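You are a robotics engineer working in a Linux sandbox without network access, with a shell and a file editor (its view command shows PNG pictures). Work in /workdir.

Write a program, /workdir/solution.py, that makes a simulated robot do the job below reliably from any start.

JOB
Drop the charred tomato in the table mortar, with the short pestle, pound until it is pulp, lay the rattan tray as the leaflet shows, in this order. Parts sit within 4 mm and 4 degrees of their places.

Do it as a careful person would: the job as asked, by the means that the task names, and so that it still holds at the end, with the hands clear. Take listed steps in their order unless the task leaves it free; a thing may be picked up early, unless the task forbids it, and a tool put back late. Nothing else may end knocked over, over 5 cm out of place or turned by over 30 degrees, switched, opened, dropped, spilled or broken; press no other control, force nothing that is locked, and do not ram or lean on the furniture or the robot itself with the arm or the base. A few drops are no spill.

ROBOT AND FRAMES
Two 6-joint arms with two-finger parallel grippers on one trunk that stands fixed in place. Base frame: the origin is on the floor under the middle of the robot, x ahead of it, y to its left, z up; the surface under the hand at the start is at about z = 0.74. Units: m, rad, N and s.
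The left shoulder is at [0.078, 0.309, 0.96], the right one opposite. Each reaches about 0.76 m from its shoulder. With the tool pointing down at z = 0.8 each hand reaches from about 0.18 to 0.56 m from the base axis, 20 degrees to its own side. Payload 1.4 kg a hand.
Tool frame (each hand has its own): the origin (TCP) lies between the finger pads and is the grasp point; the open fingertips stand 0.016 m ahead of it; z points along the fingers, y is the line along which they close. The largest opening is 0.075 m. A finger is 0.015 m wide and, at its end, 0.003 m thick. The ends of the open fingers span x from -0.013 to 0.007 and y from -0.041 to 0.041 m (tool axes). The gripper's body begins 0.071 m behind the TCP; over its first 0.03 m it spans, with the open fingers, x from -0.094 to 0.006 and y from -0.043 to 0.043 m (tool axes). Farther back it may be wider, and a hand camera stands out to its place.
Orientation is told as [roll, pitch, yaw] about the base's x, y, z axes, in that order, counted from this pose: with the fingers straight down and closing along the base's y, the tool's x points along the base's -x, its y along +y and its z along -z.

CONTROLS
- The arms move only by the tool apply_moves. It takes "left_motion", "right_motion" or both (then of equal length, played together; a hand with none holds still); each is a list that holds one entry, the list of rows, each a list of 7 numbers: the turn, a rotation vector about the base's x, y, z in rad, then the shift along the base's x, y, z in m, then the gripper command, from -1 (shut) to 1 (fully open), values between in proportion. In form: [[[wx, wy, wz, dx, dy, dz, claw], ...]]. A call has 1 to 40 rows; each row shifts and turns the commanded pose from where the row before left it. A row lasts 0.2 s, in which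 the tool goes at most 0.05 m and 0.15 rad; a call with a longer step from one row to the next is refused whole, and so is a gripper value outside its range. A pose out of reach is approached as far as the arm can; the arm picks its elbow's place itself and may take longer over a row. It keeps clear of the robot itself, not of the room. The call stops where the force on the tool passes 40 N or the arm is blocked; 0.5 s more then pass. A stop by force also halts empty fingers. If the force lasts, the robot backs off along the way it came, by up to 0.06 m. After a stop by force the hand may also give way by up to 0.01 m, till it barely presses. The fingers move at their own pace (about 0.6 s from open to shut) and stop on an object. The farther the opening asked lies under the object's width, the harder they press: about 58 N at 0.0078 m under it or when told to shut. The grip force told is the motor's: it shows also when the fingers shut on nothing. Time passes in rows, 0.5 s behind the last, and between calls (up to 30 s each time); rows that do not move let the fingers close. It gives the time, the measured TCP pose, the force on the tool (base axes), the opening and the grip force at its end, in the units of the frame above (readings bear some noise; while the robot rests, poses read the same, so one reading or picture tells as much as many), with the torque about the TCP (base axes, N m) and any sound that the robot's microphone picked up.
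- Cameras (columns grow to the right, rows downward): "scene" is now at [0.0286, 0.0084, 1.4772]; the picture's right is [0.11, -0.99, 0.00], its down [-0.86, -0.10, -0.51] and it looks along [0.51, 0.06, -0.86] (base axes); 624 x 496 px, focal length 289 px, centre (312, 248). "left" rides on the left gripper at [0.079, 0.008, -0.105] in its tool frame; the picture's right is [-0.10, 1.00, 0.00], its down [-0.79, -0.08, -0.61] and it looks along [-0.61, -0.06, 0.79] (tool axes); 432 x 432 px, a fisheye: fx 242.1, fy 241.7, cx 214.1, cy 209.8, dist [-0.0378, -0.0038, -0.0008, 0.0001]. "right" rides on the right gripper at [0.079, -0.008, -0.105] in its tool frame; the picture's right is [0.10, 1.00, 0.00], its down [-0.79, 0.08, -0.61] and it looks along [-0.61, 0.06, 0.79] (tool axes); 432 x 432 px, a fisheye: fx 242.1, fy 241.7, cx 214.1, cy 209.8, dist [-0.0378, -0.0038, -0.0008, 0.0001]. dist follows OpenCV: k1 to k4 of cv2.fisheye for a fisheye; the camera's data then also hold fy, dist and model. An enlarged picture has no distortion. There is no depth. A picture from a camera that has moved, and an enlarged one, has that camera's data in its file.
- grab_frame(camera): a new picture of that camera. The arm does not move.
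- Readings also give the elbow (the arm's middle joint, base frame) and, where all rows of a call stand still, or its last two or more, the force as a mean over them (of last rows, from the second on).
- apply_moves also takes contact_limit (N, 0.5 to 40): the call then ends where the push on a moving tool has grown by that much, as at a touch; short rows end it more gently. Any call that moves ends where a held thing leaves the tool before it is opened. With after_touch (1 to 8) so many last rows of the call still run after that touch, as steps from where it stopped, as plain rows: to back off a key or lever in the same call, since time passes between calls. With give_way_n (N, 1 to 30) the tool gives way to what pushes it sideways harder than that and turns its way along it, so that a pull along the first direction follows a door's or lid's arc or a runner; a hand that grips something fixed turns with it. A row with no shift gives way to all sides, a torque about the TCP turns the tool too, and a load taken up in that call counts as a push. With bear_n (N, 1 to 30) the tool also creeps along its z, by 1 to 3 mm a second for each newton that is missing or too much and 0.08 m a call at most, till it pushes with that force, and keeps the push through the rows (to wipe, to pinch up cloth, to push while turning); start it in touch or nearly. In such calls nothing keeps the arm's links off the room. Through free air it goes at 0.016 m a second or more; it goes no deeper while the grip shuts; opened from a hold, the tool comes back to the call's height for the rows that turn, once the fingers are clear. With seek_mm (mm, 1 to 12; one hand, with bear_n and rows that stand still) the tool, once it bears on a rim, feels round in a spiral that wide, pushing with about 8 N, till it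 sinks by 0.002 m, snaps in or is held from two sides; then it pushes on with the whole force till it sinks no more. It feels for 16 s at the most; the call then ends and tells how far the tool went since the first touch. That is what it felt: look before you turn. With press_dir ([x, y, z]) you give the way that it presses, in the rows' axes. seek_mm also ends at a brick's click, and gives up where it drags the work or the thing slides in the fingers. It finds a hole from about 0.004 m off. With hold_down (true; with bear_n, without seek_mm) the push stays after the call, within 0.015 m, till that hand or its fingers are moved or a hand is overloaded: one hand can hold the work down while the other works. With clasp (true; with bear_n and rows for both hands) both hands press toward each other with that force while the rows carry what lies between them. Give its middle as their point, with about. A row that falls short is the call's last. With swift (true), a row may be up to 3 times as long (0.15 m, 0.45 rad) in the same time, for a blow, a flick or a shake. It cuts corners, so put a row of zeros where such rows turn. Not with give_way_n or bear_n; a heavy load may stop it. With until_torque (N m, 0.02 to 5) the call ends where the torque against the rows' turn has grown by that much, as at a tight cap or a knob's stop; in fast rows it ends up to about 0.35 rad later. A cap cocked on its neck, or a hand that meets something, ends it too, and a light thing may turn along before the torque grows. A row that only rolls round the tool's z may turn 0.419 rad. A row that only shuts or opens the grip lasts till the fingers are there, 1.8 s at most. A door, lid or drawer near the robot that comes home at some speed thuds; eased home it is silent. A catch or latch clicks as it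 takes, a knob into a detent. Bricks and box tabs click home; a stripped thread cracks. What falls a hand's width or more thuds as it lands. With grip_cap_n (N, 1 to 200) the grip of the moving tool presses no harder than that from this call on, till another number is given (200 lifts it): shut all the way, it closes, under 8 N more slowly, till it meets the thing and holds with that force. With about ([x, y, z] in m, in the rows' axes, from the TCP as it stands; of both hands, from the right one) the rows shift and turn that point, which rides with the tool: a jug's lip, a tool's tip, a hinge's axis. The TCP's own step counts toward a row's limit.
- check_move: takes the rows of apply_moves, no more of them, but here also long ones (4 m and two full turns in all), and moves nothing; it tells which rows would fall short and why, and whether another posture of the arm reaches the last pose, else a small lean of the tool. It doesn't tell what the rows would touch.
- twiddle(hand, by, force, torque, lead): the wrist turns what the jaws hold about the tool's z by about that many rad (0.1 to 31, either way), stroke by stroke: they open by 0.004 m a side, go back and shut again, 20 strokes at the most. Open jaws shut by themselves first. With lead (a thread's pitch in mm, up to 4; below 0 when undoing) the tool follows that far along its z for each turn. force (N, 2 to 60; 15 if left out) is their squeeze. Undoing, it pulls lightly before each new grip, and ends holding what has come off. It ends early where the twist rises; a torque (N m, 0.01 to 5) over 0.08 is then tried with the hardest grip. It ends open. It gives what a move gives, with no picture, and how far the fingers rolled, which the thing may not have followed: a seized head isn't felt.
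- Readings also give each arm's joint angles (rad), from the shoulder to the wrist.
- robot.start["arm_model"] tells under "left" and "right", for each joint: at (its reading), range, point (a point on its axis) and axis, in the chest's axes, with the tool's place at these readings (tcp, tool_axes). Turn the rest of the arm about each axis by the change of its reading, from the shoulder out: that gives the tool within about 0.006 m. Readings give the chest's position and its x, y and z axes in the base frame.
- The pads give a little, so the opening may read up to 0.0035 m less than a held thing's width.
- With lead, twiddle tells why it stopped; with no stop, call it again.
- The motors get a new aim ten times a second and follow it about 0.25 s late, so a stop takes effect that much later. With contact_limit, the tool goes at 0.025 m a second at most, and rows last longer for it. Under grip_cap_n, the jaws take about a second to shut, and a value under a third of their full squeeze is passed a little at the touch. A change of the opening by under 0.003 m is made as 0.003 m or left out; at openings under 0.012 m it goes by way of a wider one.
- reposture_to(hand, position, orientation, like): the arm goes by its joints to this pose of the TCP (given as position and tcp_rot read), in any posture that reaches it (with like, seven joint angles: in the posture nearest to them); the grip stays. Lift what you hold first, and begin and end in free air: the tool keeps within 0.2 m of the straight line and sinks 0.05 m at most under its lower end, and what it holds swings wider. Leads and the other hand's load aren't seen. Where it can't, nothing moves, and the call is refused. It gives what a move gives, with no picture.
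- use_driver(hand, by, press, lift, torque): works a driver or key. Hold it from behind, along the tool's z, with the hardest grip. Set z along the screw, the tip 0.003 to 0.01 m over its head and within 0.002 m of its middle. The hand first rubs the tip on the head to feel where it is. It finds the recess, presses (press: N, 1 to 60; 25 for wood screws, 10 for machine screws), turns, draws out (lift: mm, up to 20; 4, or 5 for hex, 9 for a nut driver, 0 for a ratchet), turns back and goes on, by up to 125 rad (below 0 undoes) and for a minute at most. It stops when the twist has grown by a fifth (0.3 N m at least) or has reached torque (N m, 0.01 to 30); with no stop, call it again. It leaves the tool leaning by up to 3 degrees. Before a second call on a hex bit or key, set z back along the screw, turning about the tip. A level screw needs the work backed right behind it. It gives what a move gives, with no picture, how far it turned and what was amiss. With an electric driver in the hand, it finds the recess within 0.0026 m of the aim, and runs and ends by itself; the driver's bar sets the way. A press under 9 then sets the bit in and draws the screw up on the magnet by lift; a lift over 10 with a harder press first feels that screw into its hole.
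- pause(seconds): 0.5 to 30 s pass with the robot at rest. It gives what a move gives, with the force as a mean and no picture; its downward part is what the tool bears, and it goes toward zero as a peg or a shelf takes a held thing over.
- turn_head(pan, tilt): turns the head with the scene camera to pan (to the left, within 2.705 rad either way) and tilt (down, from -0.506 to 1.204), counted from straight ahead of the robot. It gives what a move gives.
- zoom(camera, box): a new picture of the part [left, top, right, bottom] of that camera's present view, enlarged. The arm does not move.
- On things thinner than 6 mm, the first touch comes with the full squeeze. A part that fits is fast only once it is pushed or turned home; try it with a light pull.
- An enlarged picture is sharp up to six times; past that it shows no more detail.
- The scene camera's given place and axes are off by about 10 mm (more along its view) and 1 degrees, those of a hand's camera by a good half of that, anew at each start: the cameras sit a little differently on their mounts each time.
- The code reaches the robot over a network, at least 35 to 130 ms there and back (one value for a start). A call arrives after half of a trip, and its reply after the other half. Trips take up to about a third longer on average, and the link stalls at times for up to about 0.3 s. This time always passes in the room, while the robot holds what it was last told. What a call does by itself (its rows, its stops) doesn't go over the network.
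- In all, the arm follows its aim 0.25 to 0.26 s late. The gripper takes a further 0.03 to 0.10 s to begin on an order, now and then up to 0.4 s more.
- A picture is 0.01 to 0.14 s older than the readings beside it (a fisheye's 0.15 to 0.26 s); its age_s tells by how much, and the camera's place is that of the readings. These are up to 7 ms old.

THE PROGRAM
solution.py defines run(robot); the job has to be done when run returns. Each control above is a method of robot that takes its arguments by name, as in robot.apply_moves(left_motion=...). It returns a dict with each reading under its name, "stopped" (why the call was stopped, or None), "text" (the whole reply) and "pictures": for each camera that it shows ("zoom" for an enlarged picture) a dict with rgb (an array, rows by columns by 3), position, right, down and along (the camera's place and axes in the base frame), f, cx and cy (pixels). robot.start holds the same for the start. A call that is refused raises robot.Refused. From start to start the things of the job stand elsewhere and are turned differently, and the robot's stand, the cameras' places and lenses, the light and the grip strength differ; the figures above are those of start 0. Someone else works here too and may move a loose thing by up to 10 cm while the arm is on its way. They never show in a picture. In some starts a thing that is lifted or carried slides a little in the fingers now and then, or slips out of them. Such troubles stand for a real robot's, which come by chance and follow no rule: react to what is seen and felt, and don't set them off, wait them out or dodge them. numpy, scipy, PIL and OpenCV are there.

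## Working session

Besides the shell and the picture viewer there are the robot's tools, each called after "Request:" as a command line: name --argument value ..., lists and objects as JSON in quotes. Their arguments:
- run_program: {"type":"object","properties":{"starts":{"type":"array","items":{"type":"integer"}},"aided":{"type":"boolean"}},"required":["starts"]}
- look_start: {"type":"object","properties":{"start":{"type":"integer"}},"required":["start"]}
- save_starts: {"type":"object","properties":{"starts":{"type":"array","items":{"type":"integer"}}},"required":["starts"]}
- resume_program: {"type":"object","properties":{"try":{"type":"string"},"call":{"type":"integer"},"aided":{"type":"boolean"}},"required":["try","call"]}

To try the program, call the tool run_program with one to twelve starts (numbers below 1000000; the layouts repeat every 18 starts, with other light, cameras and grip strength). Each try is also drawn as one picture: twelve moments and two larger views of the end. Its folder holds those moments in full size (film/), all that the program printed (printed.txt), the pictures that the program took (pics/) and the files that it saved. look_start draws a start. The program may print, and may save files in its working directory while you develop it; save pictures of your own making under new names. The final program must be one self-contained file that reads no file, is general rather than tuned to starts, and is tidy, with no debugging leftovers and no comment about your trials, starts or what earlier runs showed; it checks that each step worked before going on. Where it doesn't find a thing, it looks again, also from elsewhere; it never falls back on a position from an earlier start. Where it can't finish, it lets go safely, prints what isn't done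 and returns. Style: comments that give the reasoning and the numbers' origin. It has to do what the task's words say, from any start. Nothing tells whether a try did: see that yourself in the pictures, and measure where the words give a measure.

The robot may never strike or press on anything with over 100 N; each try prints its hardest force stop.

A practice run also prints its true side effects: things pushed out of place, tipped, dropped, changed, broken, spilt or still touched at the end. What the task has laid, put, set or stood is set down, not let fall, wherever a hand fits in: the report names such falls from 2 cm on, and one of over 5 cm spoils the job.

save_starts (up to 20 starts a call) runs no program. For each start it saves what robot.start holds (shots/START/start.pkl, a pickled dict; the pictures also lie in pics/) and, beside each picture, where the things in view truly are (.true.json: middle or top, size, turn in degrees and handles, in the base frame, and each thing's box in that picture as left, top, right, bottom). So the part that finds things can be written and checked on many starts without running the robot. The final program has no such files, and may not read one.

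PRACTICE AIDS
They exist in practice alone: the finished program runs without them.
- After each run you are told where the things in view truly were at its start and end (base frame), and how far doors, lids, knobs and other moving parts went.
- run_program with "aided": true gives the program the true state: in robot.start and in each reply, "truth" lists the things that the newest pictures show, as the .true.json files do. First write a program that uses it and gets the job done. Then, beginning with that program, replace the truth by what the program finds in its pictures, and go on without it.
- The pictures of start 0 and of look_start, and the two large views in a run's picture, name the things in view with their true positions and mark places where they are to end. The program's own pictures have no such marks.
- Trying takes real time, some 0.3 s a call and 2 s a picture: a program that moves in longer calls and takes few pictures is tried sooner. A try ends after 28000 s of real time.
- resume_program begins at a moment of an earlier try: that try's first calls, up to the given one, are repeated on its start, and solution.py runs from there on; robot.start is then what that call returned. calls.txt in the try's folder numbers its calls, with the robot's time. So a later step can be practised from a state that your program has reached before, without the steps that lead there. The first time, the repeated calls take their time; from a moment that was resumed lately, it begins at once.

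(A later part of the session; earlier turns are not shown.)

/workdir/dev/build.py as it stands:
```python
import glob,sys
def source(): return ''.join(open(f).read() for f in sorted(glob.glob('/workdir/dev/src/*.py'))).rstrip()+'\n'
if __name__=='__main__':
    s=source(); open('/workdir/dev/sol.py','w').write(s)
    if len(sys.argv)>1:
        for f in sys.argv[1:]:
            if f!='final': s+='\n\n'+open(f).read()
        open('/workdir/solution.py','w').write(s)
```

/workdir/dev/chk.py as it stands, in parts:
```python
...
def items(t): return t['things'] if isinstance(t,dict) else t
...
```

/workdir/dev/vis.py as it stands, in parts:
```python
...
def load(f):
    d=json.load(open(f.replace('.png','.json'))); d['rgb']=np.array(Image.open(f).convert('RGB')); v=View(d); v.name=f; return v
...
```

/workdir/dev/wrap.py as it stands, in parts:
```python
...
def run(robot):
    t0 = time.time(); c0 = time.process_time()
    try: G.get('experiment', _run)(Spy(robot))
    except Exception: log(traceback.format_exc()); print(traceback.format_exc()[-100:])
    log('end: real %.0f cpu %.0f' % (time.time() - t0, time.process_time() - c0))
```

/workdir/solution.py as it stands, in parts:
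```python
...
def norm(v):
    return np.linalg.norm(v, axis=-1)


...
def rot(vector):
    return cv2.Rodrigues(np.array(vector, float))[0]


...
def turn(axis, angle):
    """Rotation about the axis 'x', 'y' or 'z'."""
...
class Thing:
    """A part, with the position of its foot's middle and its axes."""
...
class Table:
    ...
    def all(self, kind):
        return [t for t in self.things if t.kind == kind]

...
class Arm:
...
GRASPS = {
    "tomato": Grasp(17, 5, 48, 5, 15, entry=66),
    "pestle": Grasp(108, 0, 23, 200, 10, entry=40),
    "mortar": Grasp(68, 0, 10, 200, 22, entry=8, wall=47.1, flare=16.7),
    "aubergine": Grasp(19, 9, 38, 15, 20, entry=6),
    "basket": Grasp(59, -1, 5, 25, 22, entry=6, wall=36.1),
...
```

Request:
run_program --starts '[21,18,19,23,27,28,30,32,33,34]' --aided true

```text
start 21: the program ran to its end; ended at 84 s after 49 calls; force stops 0; side effects: pk tomato is still touched; picture: runs/013_start21/film.png
truly, at the start (base frame, m): charred tomato middle [0.456, -0.244, 0.761], turned -63.0 degrees; table mortar middle [0.311, -0.217, 0.786], turned -83.0 degrees; short pestle middle [0.435, -0.163, 0.815], turned -83.0 degrees; rattan tray middle [0.413, 0.091, 0.783], turned -93.0 degrees; rice basket middle [0.308, 0.434, 0.779], turned -96.0 degrees; sticky rice ball middle [0.299, -0.355, 0.767], turned -83.0 degrees; basket lid middle [0.321, 0.553, 0.771], turned -96.0 degrees; round aubergine middle [0.55, -0.322, 0.762], turned -83.0 degrees; rice basket middle [0.419, 0.422, 0.779], turned -96.0 degrees; sticky rice ball middle [0.383, -0.344, 0.767], turned -83.0 degrees; basket lid middle [0.432, 0.541, 0.771], turned -96.0 degrees; round aubergine middle [0.54, -0.248, 0.762], turned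 -83.0 degrees; rice basket middle [0.53, 0.41, 0.779], turned -96.0 degrees; sticky rice ball middle [0.468, -0.333, 0.767], turned -83.0 degrees; basket lid middle [0.543, 0.529, 0.771], turned -96.0 degrees; round aubergine middle [0.53, -0.174, 0.762], turned -83.0 degrees
truly, at the end (base frame, m): charred tomato middle [0.313, -0.215, 0.799], turned -41.0 degrees; table mortar middle [0.311, -0.217, 0.786], turned -83.0 degrees; short pestle middle [0.435, -0.163, 0.815], turned -83.0 degrees; rattan tray middle [0.413, 0.091, 0.783], turned -93.0 degrees; rice basket middle [0.308, 0.434, 0.779], turned -96.0 degrees; sticky rice ball middle [0.299, -0.355, 0.767], turned -83.0 degrees; basket lid middle [0.321, 0.553, 0.771], turned -96.0 degrees; round aubergine middle [0.55, -0.322, 0.762], turned -83.0 degrees; rice basket middle [0.419, 0.422, 0.779], turned -96.0 degrees; sticky rice ball middle [0.383, -0.344, 0.767], turned -83.0 degrees; basket lid middle [0.432, 0.541, 0.771], turned -96.0 degrees; round aubergine middle [0.54, -0.248, 0.762], turned -83.0 degrees; rice basket middle [0.53, 0.41, 0.779], turned -96.0 degrees; sticky rice ball middle [0.468, -0.333, 0.767], turned -83.0 degrees; basket lid middle [0.543, 0.529, 0.771], turned -96.0 degrees; round aubergine middle [0.53, -0.174, 0.762], turned -83.0 degrees
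                      ~~^^^^^^^^^^^^^^^
TypeError: _() got an unexpected keyword argument 'cramped'

start 18: the program ran to its end; ended at 96 s after 56 calls; force stops 0; side effects: pk tomato is still touched; picture: runs/013_start18/film.png
truly, at the start (base frame, m): charred tomato middle [0.548, -0.279, 0.761], turned -68.0 degrees; table mortar middle [0.406, -0.24, 0.786], turned -88.0 degrees; short pestle middle [0.535, -0.197, 0.815], turned -88.0 degrees; rattan tray middle [0.537, 0.037, 0.783], turned -91.0 degrees; rice basket middle [0.402, 0.325, 0.779], turned -91.0 degrees; sticky rice ball middle [0.381, -0.376, 0.767], turned -88.0 degrees; basket lid middle [0.404, 0.445, 0.771], turned -91.0 degrees; round aubergine middle [0.634, -0.367, 0.762], turned -88.0 degrees; rice basket middle [0.514, 0.324, 0.779], turned -91.0 degrees; sticky rice ball middle [0.466, -0.373, 0.767], turned -88.0 degrees; basket lid middle [0.516, 0.444, 0.771], turned -91.0 degrees; round aubergine middle [0.631, -0.292, 0.762], turned -88.0 degrees; rice basket middle [0.626, 0.322, 0.779], turned -91.0 degrees; sticky rice ball middle [0.551, -0.37, 0.767], turned -88.0 degrees; basket lid middle [0.628, 0.442, 0.771], turned -91.0 degrees; round aubergine middle [0.629, -0.217, 0.762], turned -88.0 degrees
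truly, at the end (base frame, m): charred tomato middle [0.408, -0.238, 0.795], turned -85.0 degrees; table mortar middle [0.406, -0.24, 0.786], turned -88.0 degrees; short pestle middle [0.535, -0.197, 0.815], turned -88.0 degrees; rattan tray middle [0.537, 0.037, 0.783], turned -91.0 degrees; rice basket middle [0.402, 0.325, 0.779], turned -91.0 degrees; sticky rice ball middle [0.381, -0.376, 0.767], turned -88.0 degrees; basket lid middle [0.404, 0.445, 0.771], turned -91.0 degrees; round aubergine middle [0.634, -0.367, 0.762], turned -88.0 degrees; rice basket middle [0.514, 0.324, 0.779], turned -91.0 degrees; sticky rice ball middle [0.466, -0.373, 0.767], turned -88.0 degrees; basket lid middle [0.516, 0.444, 0.771], turned -91.0 degrees; round aubergine middle [0.631, -0.292, 0.762], turned -88.0 degrees; rice basket middle [0.626, 0.322, 0.779], turned -91.0 degrees; sticky rice ball middle [0.551, -0.37, 0.767], turned -88.0 degrees; basket lid middle [0.628, 0.442, 0.771], turned -91.0 degrees; round aubergine middle [0.629, -0.217, 0.762], turned -88.0 degrees
                      ~~^^^^^^^^^^^^^^^
TypeError: _() got an unexpected keyword argument 'cramped'

start 19: the program ran to its end; ended at 98 s after 57 calls; force stops 0; side effects: pk tomato is still touched; picture: runs/013_start19/film.png
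truly, at the start (base frame, m): charred tomato middle [0.507, -0.291, 0.761], turned -64.0 degrees; table mortar middle [0.363, -0.262, 0.786], turned -84.0 degrees; short pestle middle [0.488, -0.21, 0.815], turned -84.0 degrees; rattan tray middle [0.483, 0.04, 0.783], turned -90.0 degrees; rice basket middle [0.356, 0.338, 0.779], turned -81.0 degrees; sticky rice ball middle [0.348, -0.4, 0.767], turned -84.0 degrees; basket lid middle [0.338, 0.456, 0.771], turned -81.0 degrees; round aubergine middle [0.6, -0.372, 0.762], turned -84.0 degrees; rice basket middle [0.467, 0.355, 0.779], turned -81.0 degrees; sticky rice ball middle [0.433, -0.39, 0.767], turned -84.0 degrees; basket lid middle [0.448, 0.474, 0.771], turned -81.0 degrees; round aubergine middle [0.592, -0.297, 0.762], turned -84.0 degrees; rice basket middle [0.578, 0.372, 0.779], turned -81.0 degrees; sticky rice ball middle [0.517, -0.381, 0.767], turned -84.0 degrees; basket lid middle [0.559, 0.491, 0.771], turned -81.0 degrees; round aubergine middle [0.583, -0.223, 0.762], turned -84.0 degrees
truly, at the end (base frame, m): charred tomato middle [0.364, -0.262, 0.798], turned -82.0 degrees; table mortar middle [0.363, -0.262, 0.786], turned -84.0 degrees; short pestle middle [0.488, -0.21, 0.815], turned -84.0 degrees; rattan tray middle [0.483, 0.04, 0.783], turned -90.0 degrees; rice basket middle [0.356, 0.338, 0.779], turned -81.0 degrees; sticky rice ball middle [0.348, -0.4, 0.767], turned -84.0 degrees; basket lid middle [0.338, 0.456, 0.771], turned -81.0 degrees; round aubergine middle [0.6, -0.372, 0.762], turned -84.0 degrees; rice basket middle [0.467, 0.355, 0.779], turned -81.0 degrees; sticky rice ball middle [0.433, -0.39, 0.767], turned -84.0 degrees; basket lid middle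 [0.448, 0.474, 0.771], turned -81.0 degrees; round aubergine middle [0.592, -0.297, 0.762], turned -84.0 degrees; rice basket middle [0.578, 0.372, 0.779], turned -81.0 degrees; sticky rice ball middle [0.517, -0.381, 0.767], turned -84.0 degrees; basket lid middle [0.559, 0.491, 0.771], turned -81.0 degrees; round aubergine middle [0.583, -0.223, 0.762], turned -84.0 degrees
                      ~~^^^^^^^^^^^^^^^
TypeError: _() got an unexpected keyword argument 'cramped'

start 23: the program ran to its end; ended at 92 s after 52 calls; force stops 0; side effects: pk tomato is still touched; picture: runs/013_start23/film.png
truly, at the start (base frame, m): charred tomato middle [0.496, -0.269, 0.761], turned -66.0 degrees; table mortar middle [0.353, -0.235, 0.786], turned -86.0 degrees; short pestle middle [0.48, -0.187, 0.815], turned -86.0 degrees; rattan tray middle [0.477, 0.05, 0.783], turned -90.0 degrees; rice basket middle [0.349, 0.383, 0.779], turned -105.0 degrees; sticky rice ball middle [0.334, -0.372, 0.767], turned -86.0 degrees; basket lid middle [0.38, 0.499, 0.771], turned -105.0 degrees; round aubergine middle [0.586, -0.353, 0.762], turned -86.0 degrees; rice basket middle [0.457, 0.354, 0.779], turned -105.0 degrees; sticky rice ball middle [0.418, -0.366, 0.767], turned -86.0 degrees; basket lid middle [0.488, 0.47, 0.771], turned -105.0 degrees; round aubergine middle [0.58, -0.278, 0.762], turned -86.0 degrees; rice basket middle [0.565, 0.325, 0.779], turned -105.0 degrees; sticky rice ball middle [0.503, -0.359, 0.767], turned -86.0 degrees; basket lid middle [0.596, 0.441, 0.771], turned -105.0 degrees; basket tray middle [0.473, 0.412, 0.747], turned -105.0 degrees
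truly, at the end (base frame, m): charred tomato middle [0.355, -0.234, 0.796], turned -74.0 degrees; table mortar middle [0.353, -0.235, 0.786], turned -86.0 degrees; short pestle middle [0.48, -0.187, 0.815], turned -86.0 degrees; rattan tray middle [0.477, 0.05, 0.783], turned -90.0 degrees; rice basket middle [0.349, 0.383, 0.779], turned -105.0 degrees; sticky rice ball middle [0.334, -0.372, 0.767], turned -86.0 degrees; basket lid middle [0.38, 0.499, 0.771], turned -105.0 degrees; round aubergine middle [0.586, -0.353, 0.762], turned -86.0 degrees; rice basket middle [0.457, 0.354, 0.779], turned -105.0 degrees; sticky rice ball middle [0.418, -0.366, 0.767], turned -86.0 degrees; basket lid middle [0.488, 0.47, 0.771], turned -105.0 degrees; round aubergine middle [0.58, -0.278, 0.762], turned -86.0 degrees; rice basket middle [0.565, 0.325, 0.779], turned -105.0 degrees; sticky rice ball middle [0.503, -0.359, 0.767], turned -86.0 degrees; basket lid middle [0.596, 0.441, 0.771], turned -105.0 degrees; round aubergine middle [0.574, -0.203, 0.762], turned -86.0 degrees
                      ~~^^^^^^^^^^^^^^^
TypeError: _() got an unexpected keyword argument 'cramped'

start 27: the program ran to its end; ended at 89 s after 54 calls; force stops 0; side effects: pk tomato is still touched; picture: runs/013_start27/film.png
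truly, at the start (base frame, m): charred tomato middle [0.5, -0.286, 0.761], turned -66.0 degrees; table mortar middle [0.356, -0.252, 0.786], turned -86.0 degrees; short pestle middle [0.483, -0.205, 0.815], turned -86.0 degrees; rattan tray middle [0.491, 0.043, 0.783], turned -89.0 degrees; rice basket middle [0.376, 0.342, 0.779], turned -79.0 degrees; sticky rice ball middle [0.337, -0.389, 0.767], turned -86.0 degrees; basket lid middle [0.353, 0.46, 0.771], turned -79.0 degrees; round aubergine middle [0.589, -0.37, 0.762], turned -86.0 degrees; rice basket middle [0.486, 0.364, 0.779], turned -79.0 degrees; sticky rice ball middle [0.422, -0.383, 0.767], turned -86.0 degrees; basket lid middle [0.463, 0.482, 0.771], turned -79.0 degrees; round aubergine middle [0.583, -0.295, 0.762], turned -86.0 degrees; rice basket middle [0.596, 0.386, 0.779], turned -79.0 degrees; sticky rice ball middle [0.506, -0.376, 0.767], turned -86.0 degrees; basket lid middle [0.573, 0.504, 0.771], turned -79.0 degrees; round aubergine middle [0.578, -0.221, 0.762], turned -86.0 degrees
truly, at the end (base frame, m): charred tomato middle [0.359, -0.251, 0.795], turned -83.0 degrees; table mortar middle [0.356, -0.252, 0.786], turned -86.0 degrees; short pestle middle [0.483, -0.205, 0.815], turned -86.0 degrees; rattan tray middle [0.491, 0.043, 0.783], turned -89.0 degrees; rice basket middle [0.376, 0.342, 0.779], turned -79.0 degrees; sticky rice ball middle [0.337, -0.389, 0.767], turned -86.0 degrees; basket lid middle [0.353, 0.46, 0.771], turned -79.0 degrees; round aubergine middle [0.589, -0.37, 0.762], turned -86.0 degrees; rice basket middle [0.486, 0.364, 0.779], turned -79.0 degrees; sticky rice ball middle [0.422, -0.383, 0.767], turned -86.0 degrees; basket lid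 middle [0.463, 0.482, 0.771], turned -79.0 degrees; round aubergine middle [0.583, -0.295, 0.762], turned -86.0 degrees; rice basket middle [0.596, 0.386, 0.779], turned -79.0 degrees; sticky rice ball middle [0.506, -0.376, 0.767], turned -86.0 degrees; basket lid middle [0.573, 0.504, 0.771], turned -79.0 degrees; round aubergine middle [0.578, -0.221, 0.762], turned -86.0 degrees
                      ~~^^^^^^^^^^^^^^^
TypeError: _() got an unexpected keyword argument 'cramped'

start 28: the program ran to its end; ended at 92 s after 53 calls; force stops 0; side effects: pk tomato is still touched; picture: runs/013_start28/film.png
truly, at the start (base frame, m): charred tomato middle [0.552, -0.265, 0.761], turned -70.0 degrees; table mortar middle [0.412, -0.22, 0.786], turned -90.0 degrees; short pestle middle [0.542, -0.182, 0.815], turned -90.0 degrees; rattan tray middle [0.514, 0.051, 0.783], turned -88.0 degrees; rice basket middle [0.418, 0.338, 0.779], turned -90.0 degrees; sticky rice ball middle [0.382, -0.355, 0.767], turned -90.0 degrees; basket lid middle [0.418, 0.458, 0.771], turned -90.0 degrees; rice basket middle [0.53, 0.338, 0.779], turned -90.0 degrees; sticky rice ball middle [0.467, -0.355, 0.767], turned -90.0 degrees; basket lid middle [0.53, 0.458, 0.771], turned -90.0 degrees; round aubergine middle [0.635, -0.28, 0.762], turned -90.0 degrees; rice basket middle [0.642, 0.338, 0.779], turned -90.0 degrees; sticky rice ball middle [0.552, -0.355, 0.767], turned -90.0 degrees; basket lid middle [0.642, 0.458, 0.771], turned -90.0 degrees; round aubergine middle [0.635, -0.205, 0.762], turned -90.0 degrees; serving tray middle [0.507, -0.27, 0.762], turned -90.0 degrees
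truly, at the end (base frame, m): charred tomato middle [0.413, -0.219, 0.8], turned -79.0 degrees; table mortar middle [0.412, -0.22, 0.786], turned -90.0 degrees; short pestle middle [0.542, -0.182, 0.815], turned -90.0 degrees; rattan tray middle [0.514, 0.051, 0.783], turned -88.0 degrees; rice basket middle [0.418, 0.338, 0.779], turned -90.0 degrees; sticky rice ball middle [0.382, -0.355, 0.767], turned -90.0 degrees; basket lid middle [0.418, 0.458, 0.771], turned -90.0 degrees; round aubergine middle [0.635, -0.355, 0.762], turned -90.0 degrees; rice basket middle [0.53, 0.338, 0.779], turned -90.0 degrees; sticky rice ball middle [0.467, -0.355, 0.767], turned -90.0 degrees; basket lid middle [0.53, 0.458, 0.771], turned -90.0 degrees; round aubergine middle [0.635, -0.28, 0.762], turned -90.0 degrees; rice basket middle [0.642, 0.338, 0.779], turned -90.0 degrees; sticky rice ball middle [0.552, -0.355, 0.767], turned -90.0 degrees; basket lid middle [0.642, 0.458, 0.771], turned -90.0 degrees; round aubergine middle [0.635, -0.205, 0.762], turned -90.0 degrees
                      ~~^^^^^^^^^^^^^^^
TypeError: _() got an unexpected keyword argument 'cramped'

start 30: the program ran to its end; ended at 94 s after 54 calls; force stops 0; side effects: pk tomato is still touched; picture: runs/013_start30/film.png
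truly, at the start (base frame, m): charred tomato middle [0.549, -0.272, 0.761], turned -68.0 degrees; table mortar middle [0.407, -0.233, 0.786], turned -88.0 degrees; short pestle middle [0.536, -0.19, 0.815], turned -88.0 degrees; rattan tray middle [0.534, 0.047, 0.783], turned -90.0 degrees; rice basket middle [0.381, 0.305, 0.779], turned -89.0 degrees; sticky rice ball middle [0.382, -0.368, 0.767], turned -88.0 degrees; basket lid middle [0.38, 0.425, 0.771], turned -89.0 degrees; round aubergine middle [0.634, -0.36, 0.762], turned -88.0 degrees; rice basket middle [0.493, 0.306, 0.779], turned -89.0 degrees; sticky rice ball middle [0.467, -0.366, 0.767], turned -88.0 degrees; basket lid middle [0.492, 0.426, 0.771], turned -89.0 degrees; round aubergine middle [0.632, -0.285, 0.762], turned -88.0 degrees; rice basket middle [0.605, 0.308, 0.779], turned -89.0 degrees; sticky rice ball middle [0.552, -0.363, 0.767], turned -88.0 degrees; basket lid middle [0.604, 0.428, 0.771], turned -89.0 degrees; round aubergine middle [0.629, -0.21, 0.762], turned -88.0 degrees
truly, at the end (base frame, m): charred tomato middle [0.407, -0.231, 0.795], turned -78.0 degrees; table mortar middle [0.407, -0.233, 0.786], turned -88.0 degrees; short pestle middle [0.536, -0.19, 0.815], turned -88.0 degrees; rattan tray middle [0.534, 0.047, 0.783], turned -90.0 degrees; rice basket middle [0.381, 0.305, 0.779], turned -89.0 degrees; sticky rice ball middle [0.382, -0.368, 0.767], turned -88.0 degrees; basket lid middle [0.38, 0.425, 0.771], turned -89.0 degrees; round aubergine middle [0.634, -0.36, 0.762], turned -88.0 degrees; rice basket middle [0.493, 0.306, 0.779], turned -89.0 degrees; sticky rice ball middle [0.467, -0.366, 0.767], turned -88.0 degrees; basket lid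 middle [0.492, 0.426, 0.771], turned -89.0 degrees; round aubergine middle [0.632, -0.285, 0.762], turned -88.0 degrees; rice basket middle [0.605, 0.308, 0.779], turned -89.0 degrees; sticky rice ball middle [0.552, -0.363, 0.767], turned -88.0 degrees; basket lid middle [0.604, 0.428, 0.771], turned -89.0 degrees; round aubergine middle [0.629, -0.21, 0.762], turned -88.0 degrees
                      ~~^^^^^^^^^^^^^^^
TypeError: _() got an unexpected keyword argument 'cramped'

start 32: the program ran to its end; ended at 85 s after 49 calls; force stops 0; side effects: pk tomato is still touched; picture: runs/013_start32/film.png
truly, at the start (base frame, m): charred tomato middle [0.55, -0.25, 0.761], turned -66.0 degrees; table mortar middle [0.407, -0.216, 0.786], turned -86.0 degrees; short pestle middle [0.533, -0.168, 0.815], turned -86.0 degrees; rattan tray middle [0.53, 0.086, 0.783], turned -95.0 degrees; rice basket middle [0.401, 0.38, 0.779], turned -95.0 degrees; sticky rice ball middle [0.387, -0.353, 0.767], turned -86.0 degrees; basket lid middle [0.411, 0.5, 0.771], turned -95.0 degrees; round aubergine middle [0.64, -0.333, 0.762], turned -86.0 degrees; rice basket middle [0.513, 0.371, 0.779], turned -95.0 degrees; sticky rice ball middle [0.472, -0.346, 0.767], turned -86.0 degrees; basket lid middle [0.522, 0.491, 0.771], turned -95.0 degrees; round aubergine middle [0.634, -0.258, 0.762], turned -86.0 degrees; rice basket middle [0.624, 0.362, 0.779], turned -95.0 degrees; sticky rice ball middle [0.557, -0.34, 0.767], turned -86.0 degrees; basket lid middle [0.634, 0.481, 0.771], turned -95.0 degrees; round aubergine middle [0.628, -0.183, 0.762], turned -86.0 degrees
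truly, at the end (base frame, m): charred tomato middle [0.408, -0.215, 0.797], turned -76.0 degrees; table mortar middle [0.407, -0.216, 0.786], turned -86.0 degrees; short pestle middle [0.533, -0.168, 0.815], turned -86.0 degrees; rattan tray middle [0.53, 0.086, 0.783], turned -95.0 degrees; rice basket middle [0.401, 0.38, 0.779], turned -95.0 degrees; sticky rice ball middle [0.387, -0.353, 0.767], turned -86.0 degrees; basket lid middle [0.411, 0.5, 0.771], turned -95.0 degrees; round aubergine middle [0.64, -0.333, 0.762], turned -86.0 degrees; rice basket middle [0.513, 0.371, 0.779], turned -95.0 degrees; sticky rice ball middle [0.472, -0.346, 0.767], turned -86.0 degrees; basket lid middle [0.522, 0.491, 0.771], turned -95.0 degrees; round aubergine middle [0.634, -0.258, 0.762], turned -86.0 degrees; rice basket middle [0.624, 0.362, 0.779], turned -95.0 degrees; sticky rice ball middle [0.557, -0.34, 0.767], turned -86.0 degrees; basket lid middle [0.634, 0.481, 0.771], turned -95.0 degrees; round aubergine middle [0.628, -0.183, 0.762], turned -86.0 degrees
                      ~~^^^^^^^^^^^^^^^
TypeError: _() got an unexpected keyword argument 'cramped'

start 33: the program ran to its end; ended at 95 s after 54 calls; force stops 0; side effects: pk tomato is still touched; picture: runs/013_start33/film.png
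truly, at the start (base frame, m): charred tomato middle [0.502, -0.215, 0.761], turned -70.0 degrees; table mortar middle [0.362, -0.17, 0.786], turned -90.0 degrees; short pestle middle [0.492, -0.132, 0.815], turned -90.0 degrees; rattan tray middle [0.477, 0.1, 0.783], turned -90.0 degrees; rice basket middle [0.362, 0.375, 0.779], turned -88.0 degrees; sticky rice ball middle [0.332, -0.305, 0.767], turned -90.0 degrees; basket lid middle [0.357, 0.495, 0.771], turned -88.0 degrees; round aubergine middle [0.585, -0.305, 0.762], turned -90.0 degrees; rice basket middle [0.474, 0.379, 0.779], turned -88.0 degrees; sticky rice ball middle [0.417, -0.305, 0.767], turned -90.0 degrees; basket lid middle [0.469, 0.499, 0.771], turned -88.0 degrees; round aubergine middle [0.585, -0.23, 0.762], turned -90.0 degrees; rice basket middle [0.585, 0.383, 0.779], turned -88.0 degrees; sticky rice ball middle [0.502, -0.305, 0.767], turned -90.0 degrees; basket lid middle [0.581, 0.503, 0.771], turned -88.0 degrees; round aubergine middle [0.585, -0.155, 0.762], turned -90.0 degrees
truly, at the end (base frame, m): charred tomato middle [0.363, -0.17, 0.793], turned -69.0 degrees; table mortar middle [0.362, -0.17, 0.786], turned -90.0 degrees; short pestle middle [0.492, -0.132, 0.815], turned -90.0 degrees; rattan tray middle [0.477, 0.1, 0.783], turned -90.0 degrees; rice basket middle [0.362, 0.375, 0.779], turned -88.0 degrees; sticky rice ball middle [0.332, -0.305, 0.767], turned -90.0 degrees; basket lid middle [0.357, 0.495, 0.771], turned -88.0 degrees; round aubergine middle [0.585, -0.305, 0.762], turned -90.0 degrees; rice basket middle [0.474, 0.379, 0.779], turned -88.0 degrees; sticky rice ball middle [0.417, -0.305, 0.767], turned -90.0 degrees; basket lid middle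 [0.469, 0.499, 0.771], turned -88.0 degrees; round aubergine middle [0.585, -0.23, 0.762], turned -90.0 degrees; rice basket middle [0.585, 0.383, 0.779], turned -88.0 degrees; sticky rice ball middle [0.502, -0.305, 0.767], turned -90.0 degrees; basket lid middle [0.581, 0.503, 0.771], turned -88.0 degrees; round aubergine middle [0.585, -0.155, 0.762], turned -90.0 degrees
                      ~~^^^^^^^^^^^^^^^
TypeError: _() got an unexpected keyword argument 'cramped'

start 34: the program ran to its end; ended at 95 s after 53 calls; force stops 0; side effects: pk tomato is still touched; picture: runs/013_start34/film.png
truly, at the start (base frame, m): charred tomato middle [0.5, -0.321, 0.761], turned -71.0 degrees; table mortar middle [0.36, -0.274, 0.786], turned -91.0 degrees; short pestle middle [0.491, -0.238, 0.815], turned -91.0 degrees; rattan tray middle [0.477, 0.0, 0.783], turned -90.0 degrees; rice basket middle [0.373, 0.287, 0.779], turned -89.0 degrees; sticky rice ball middle [0.328, -0.408, 0.767], turned -91.0 degrees; basket lid middle [0.372, 0.407, 0.771], turned -89.0 degrees; rice basket middle [0.485, 0.289, 0.779], turned -89.0 degrees; sticky rice ball middle [0.413, -0.41, 0.767], turned -91.0 degrees; basket lid middle [0.484, 0.409, 0.771], turned -89.0 degrees; round aubergine middle [0.582, -0.338, 0.762], turned -91.0 degrees; rice basket middle [0.597, 0.29, 0.779], turned -89.0 degrees; sticky rice ball middle [0.498, -0.411, 0.767], turned -91.0 degrees; basket lid middle [0.596, 0.41, 0.771], turned -89.0 degrees; round aubergine middle [0.584, -0.263, 0.762], turned -91.0 degrees; serving tray middle [0.454, -0.326, 0.762], turned -91.0 degrees
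truly, at the end (base frame, m): charred tomato middle [0.362, -0.273, 0.794], turned -87.0 degrees; table mortar middle [0.36, -0.274, 0.786], turned -91.0 degrees; short pestle middle [0.491, -0.238, 0.815], turned -91.0 degrees; rattan tray middle [0.477, 0.0, 0.783], turned -90.0 degrees; rice basket middle [0.373, 0.287, 0.779], turned -89.0 degrees; sticky rice ball middle [0.328, -0.408, 0.767], turned -91.0 degrees; basket lid middle [0.372, 0.407, 0.771], turned -89.0 degrees; round aubergine middle [0.581, -0.413, 0.762], turned -91.0 degrees; rice basket middle [0.485, 0.289, 0.779], turned -89.0 degrees; sticky rice ball middle [0.413, -0.41, 0.767], turned -91.0 degrees; basket lid middle [0.484, 0.409, 0.771], turned -89.0 degrees; round aubergine middle [0.582, -0.338, 0.762], turned -91.0 degrees; rice basket middle [0.597, 0.29, 0.779], turned -89.0 degrees; sticky rice ball middle [0.498, -0.411, 0.767], turned -91.0 degrees; basket lid middle [0.596, 0.41, 0.771], turned -89.0 degrees; round aubergine middle [0.584, -0.263, 0.762], turned -91.0 degrees
                      ~~^^^^^^^^^^^^^^^
TypeError: _() got an unexpected keyword argument 'cramped'
```

```bash
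cd /workdir/dev; sed -i "s/^def _(orig, a, \*x): log('  release off'\(.*\)return orig(a, \*x)/def _(orig, a, *x, **k): log('  release off'\1return orig(a, *x, **k)/" wrap.py
cat > smoke.py <<'EOF'
"""control-flow test of /workdir/solution.py with a kinematic mock; usage: smoke.py layout [chance of trouble per call] [seed]"""
import sys,os,json,pickle,time; sys.path.insert(0,'/workdir'); sys.dont_write_bytecode=True; os.makedirs('/tmp/smoke',exist_ok=True); os.chdir('/tmp/smoke')
import solution as S; from solution import *
n=int(sys.argv[1]); P=float(sys.argv[2]) if len(sys.argv)>2 else 0; rng=np.random.default_rng(int(sys.argv[3]) if len(sys.argv)>3 else 0)
KIND={'charred tomato':'tomato','table mortar':'mortar','short pestle':'pestle','rattan tray':'tray','rice basket':'basket','sticky rice ball':'rice ball','basket lid':'lid','round aubergine':'aubergine'}
ARMS={}
class Fake:
    class Refused(Exception): pass
    def __init__(s): s.start=pickle.load(open(f'/workdir/shots/{n}/start.pkl','rb')); s.r={k:v for k,v in s.start.items() if k!='pictures'}; s.calls=0
    def apply_moves(s,**k):
        h='left' if 'left_motion' in k else 'right'; r=s.r=dict(s.r); a,b,c=r[h+'_tcp_rot']; R=turn('z',c)@turn('y',b)@turn('x',a); p=np.array(r[h+'_position']); s.calls+=1
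        rows=k[h+'_motion'][0]; json.dumps(k); lim=3 if k.get('swift') else 1; assert 1<=len(rows)<=40
        for row in rows: assert norm(np.array(row[3:6]))<=.05*lim and norm(np.array(row[:3]))<=.15*lim and -1<=row[6]<=1; p=p+row[3:6]; R=rot(row[:3])@R
        r[h+'_position']=p; r[h+'_tcp_rot']=[np.arctan2(R[2,1],R[2,2]),-np.arcsin(R[2,0]),np.arctan2(R[1,0],R[0,0])]; load=ARMS[h].load
        r[h+'_grip_width']=max((row[6]+1)*.0375,GRASPS[load.kind].width-.002 if load else 0); r['stopped']='trouble' if rng.random()<P else None; r['text']=''; r['time']+=.2*len(rows)+.6
        return r
    def grab_frame(s,camera): return dict(s.r,pictures=s.start['pictures'])
    def zoom(s,camera,box): return dict(s.r,pictures={'zoom':s.start['pictures']['scene']})
def survey(T):
    tr=json.load(open(f'/workdir/shots/{n}/pics/000_scene.true.json'))['things']; L=[Thing(KIND[t['name']],[*t['centre'][:2],t['foot_top_z'][0]]) for t in tr if t['name'] in KIND]
    T.things=sorted(L+[Thing('cup',t.p) for t in L if t.kind=='pestle'],key=lambda t:t.kind!='tray'); T.tray=T.things[0]; yaw={t['name']:np.radians(t['yaw']+90) for t in tr}; T.tray.axes=turn('z',yaw['rattan tray'])
    box=np.array([[1,1],[-1,1],[-1,-1],[1,-1]]); cl=np.mean([t.p for t in T.all('basket')+T.all('lid')],0); cr=T.all('tomato')[0].p+turn('z',yaw['table mortar'])@[-.05,0,0]
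    T.mats=[cl[:2]+(box*[.175,.125])@turn('z',yaw['rice basket'])[:2,:2].T,cr[:2]+(box*[.175,.135])@turn('z',yaw['table mortar'])[:2,:2].T]
    class W:
        def marks(s,*a): return None
    T.weave=W()
init=Arm.__init__
def ainit(a,*x): init(a,*x); ARMS[a.hand]=a
red=iter(range(10,10000,100))
Arm.__init__=ainit; Table.survey=survey; Table.review=lambda *a:None; Table.redness=lambda *a:next(red); Arm.calibrate=lambda a:None; Arm.locate=lambda *a:None; S.fit=lambda *a,**k:None; S.likeness=lambda *a:1.; S.support=lambda *a:1.; S.candidates=lambda *a,**k:[]
r=Fake(); t0=time.time(); S.run(r); print('smoke end',r.calls,'calls',round(r.r['time']),'s; real',round(time.time()-t0))
EOF
python build.py wrap.py; export OMP_NUM_THREADS=1; python smoke.py 2; cat /tmp/o3 | cut -c1-130
```

```text
smoke end 254 calls 508 s; real 41
Traceback (most recent call last):
  File "/workdir/dev/t10.py", line 6, in <module>
    n=rng.integers(18); kind=rng.choice(KS,p=[.4,.1,.15,.1,.15,.1]); J=mock(n); T=J.table
                                                                       ~~~~^^^
  File "/workdir/dev/t2.py", line 6, in mock
    J=Job(Fake(n)); T=J.table; tr=json.load(open(f'../shots/{n}/pics/000_scene.true.json'))['things']; T.things=true_things(n); T.
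                                                                                                                ~~~~~~~~~~~^^^
  File "/workdir/dev/tools.py", line 13, in true_things
    L=[Thing(KIND[t['name']],[*t['centre'][:2],t['foot_top_z'][0]]) for t in T if t['name'] in KIND]
                                                                             ^
TypeError: 'numpy.int64' object is not iterable
```

```bash
cd /workdir/dev; sed -i 's/n=rng.integers(18); kind=rng.choice(KS,p=\[.4,.1,.15,.1,.15,.1\])/n=int(rng.integers(18)); kind=str(rng.choice(KS,p=[.4,.1,.15,.1,.15,.1]))/' t10.py; (OMP_NUM_THREADS=1 nohup python t10.py 1 120 > /tmp/o3 2>&1 &) ; sleep 20; cat /tmp/o3
```

```text
8 lid [ 34.39 -91.04] lid L33:0 lid L15:0 lid L18:0 5
5 tomato [36.07 20.  ] tom R18:7 3
9 aubergine [-27.79 -17.37] aub R24:0 aub R18:0> aub L21:0 aub R21:0 9
```

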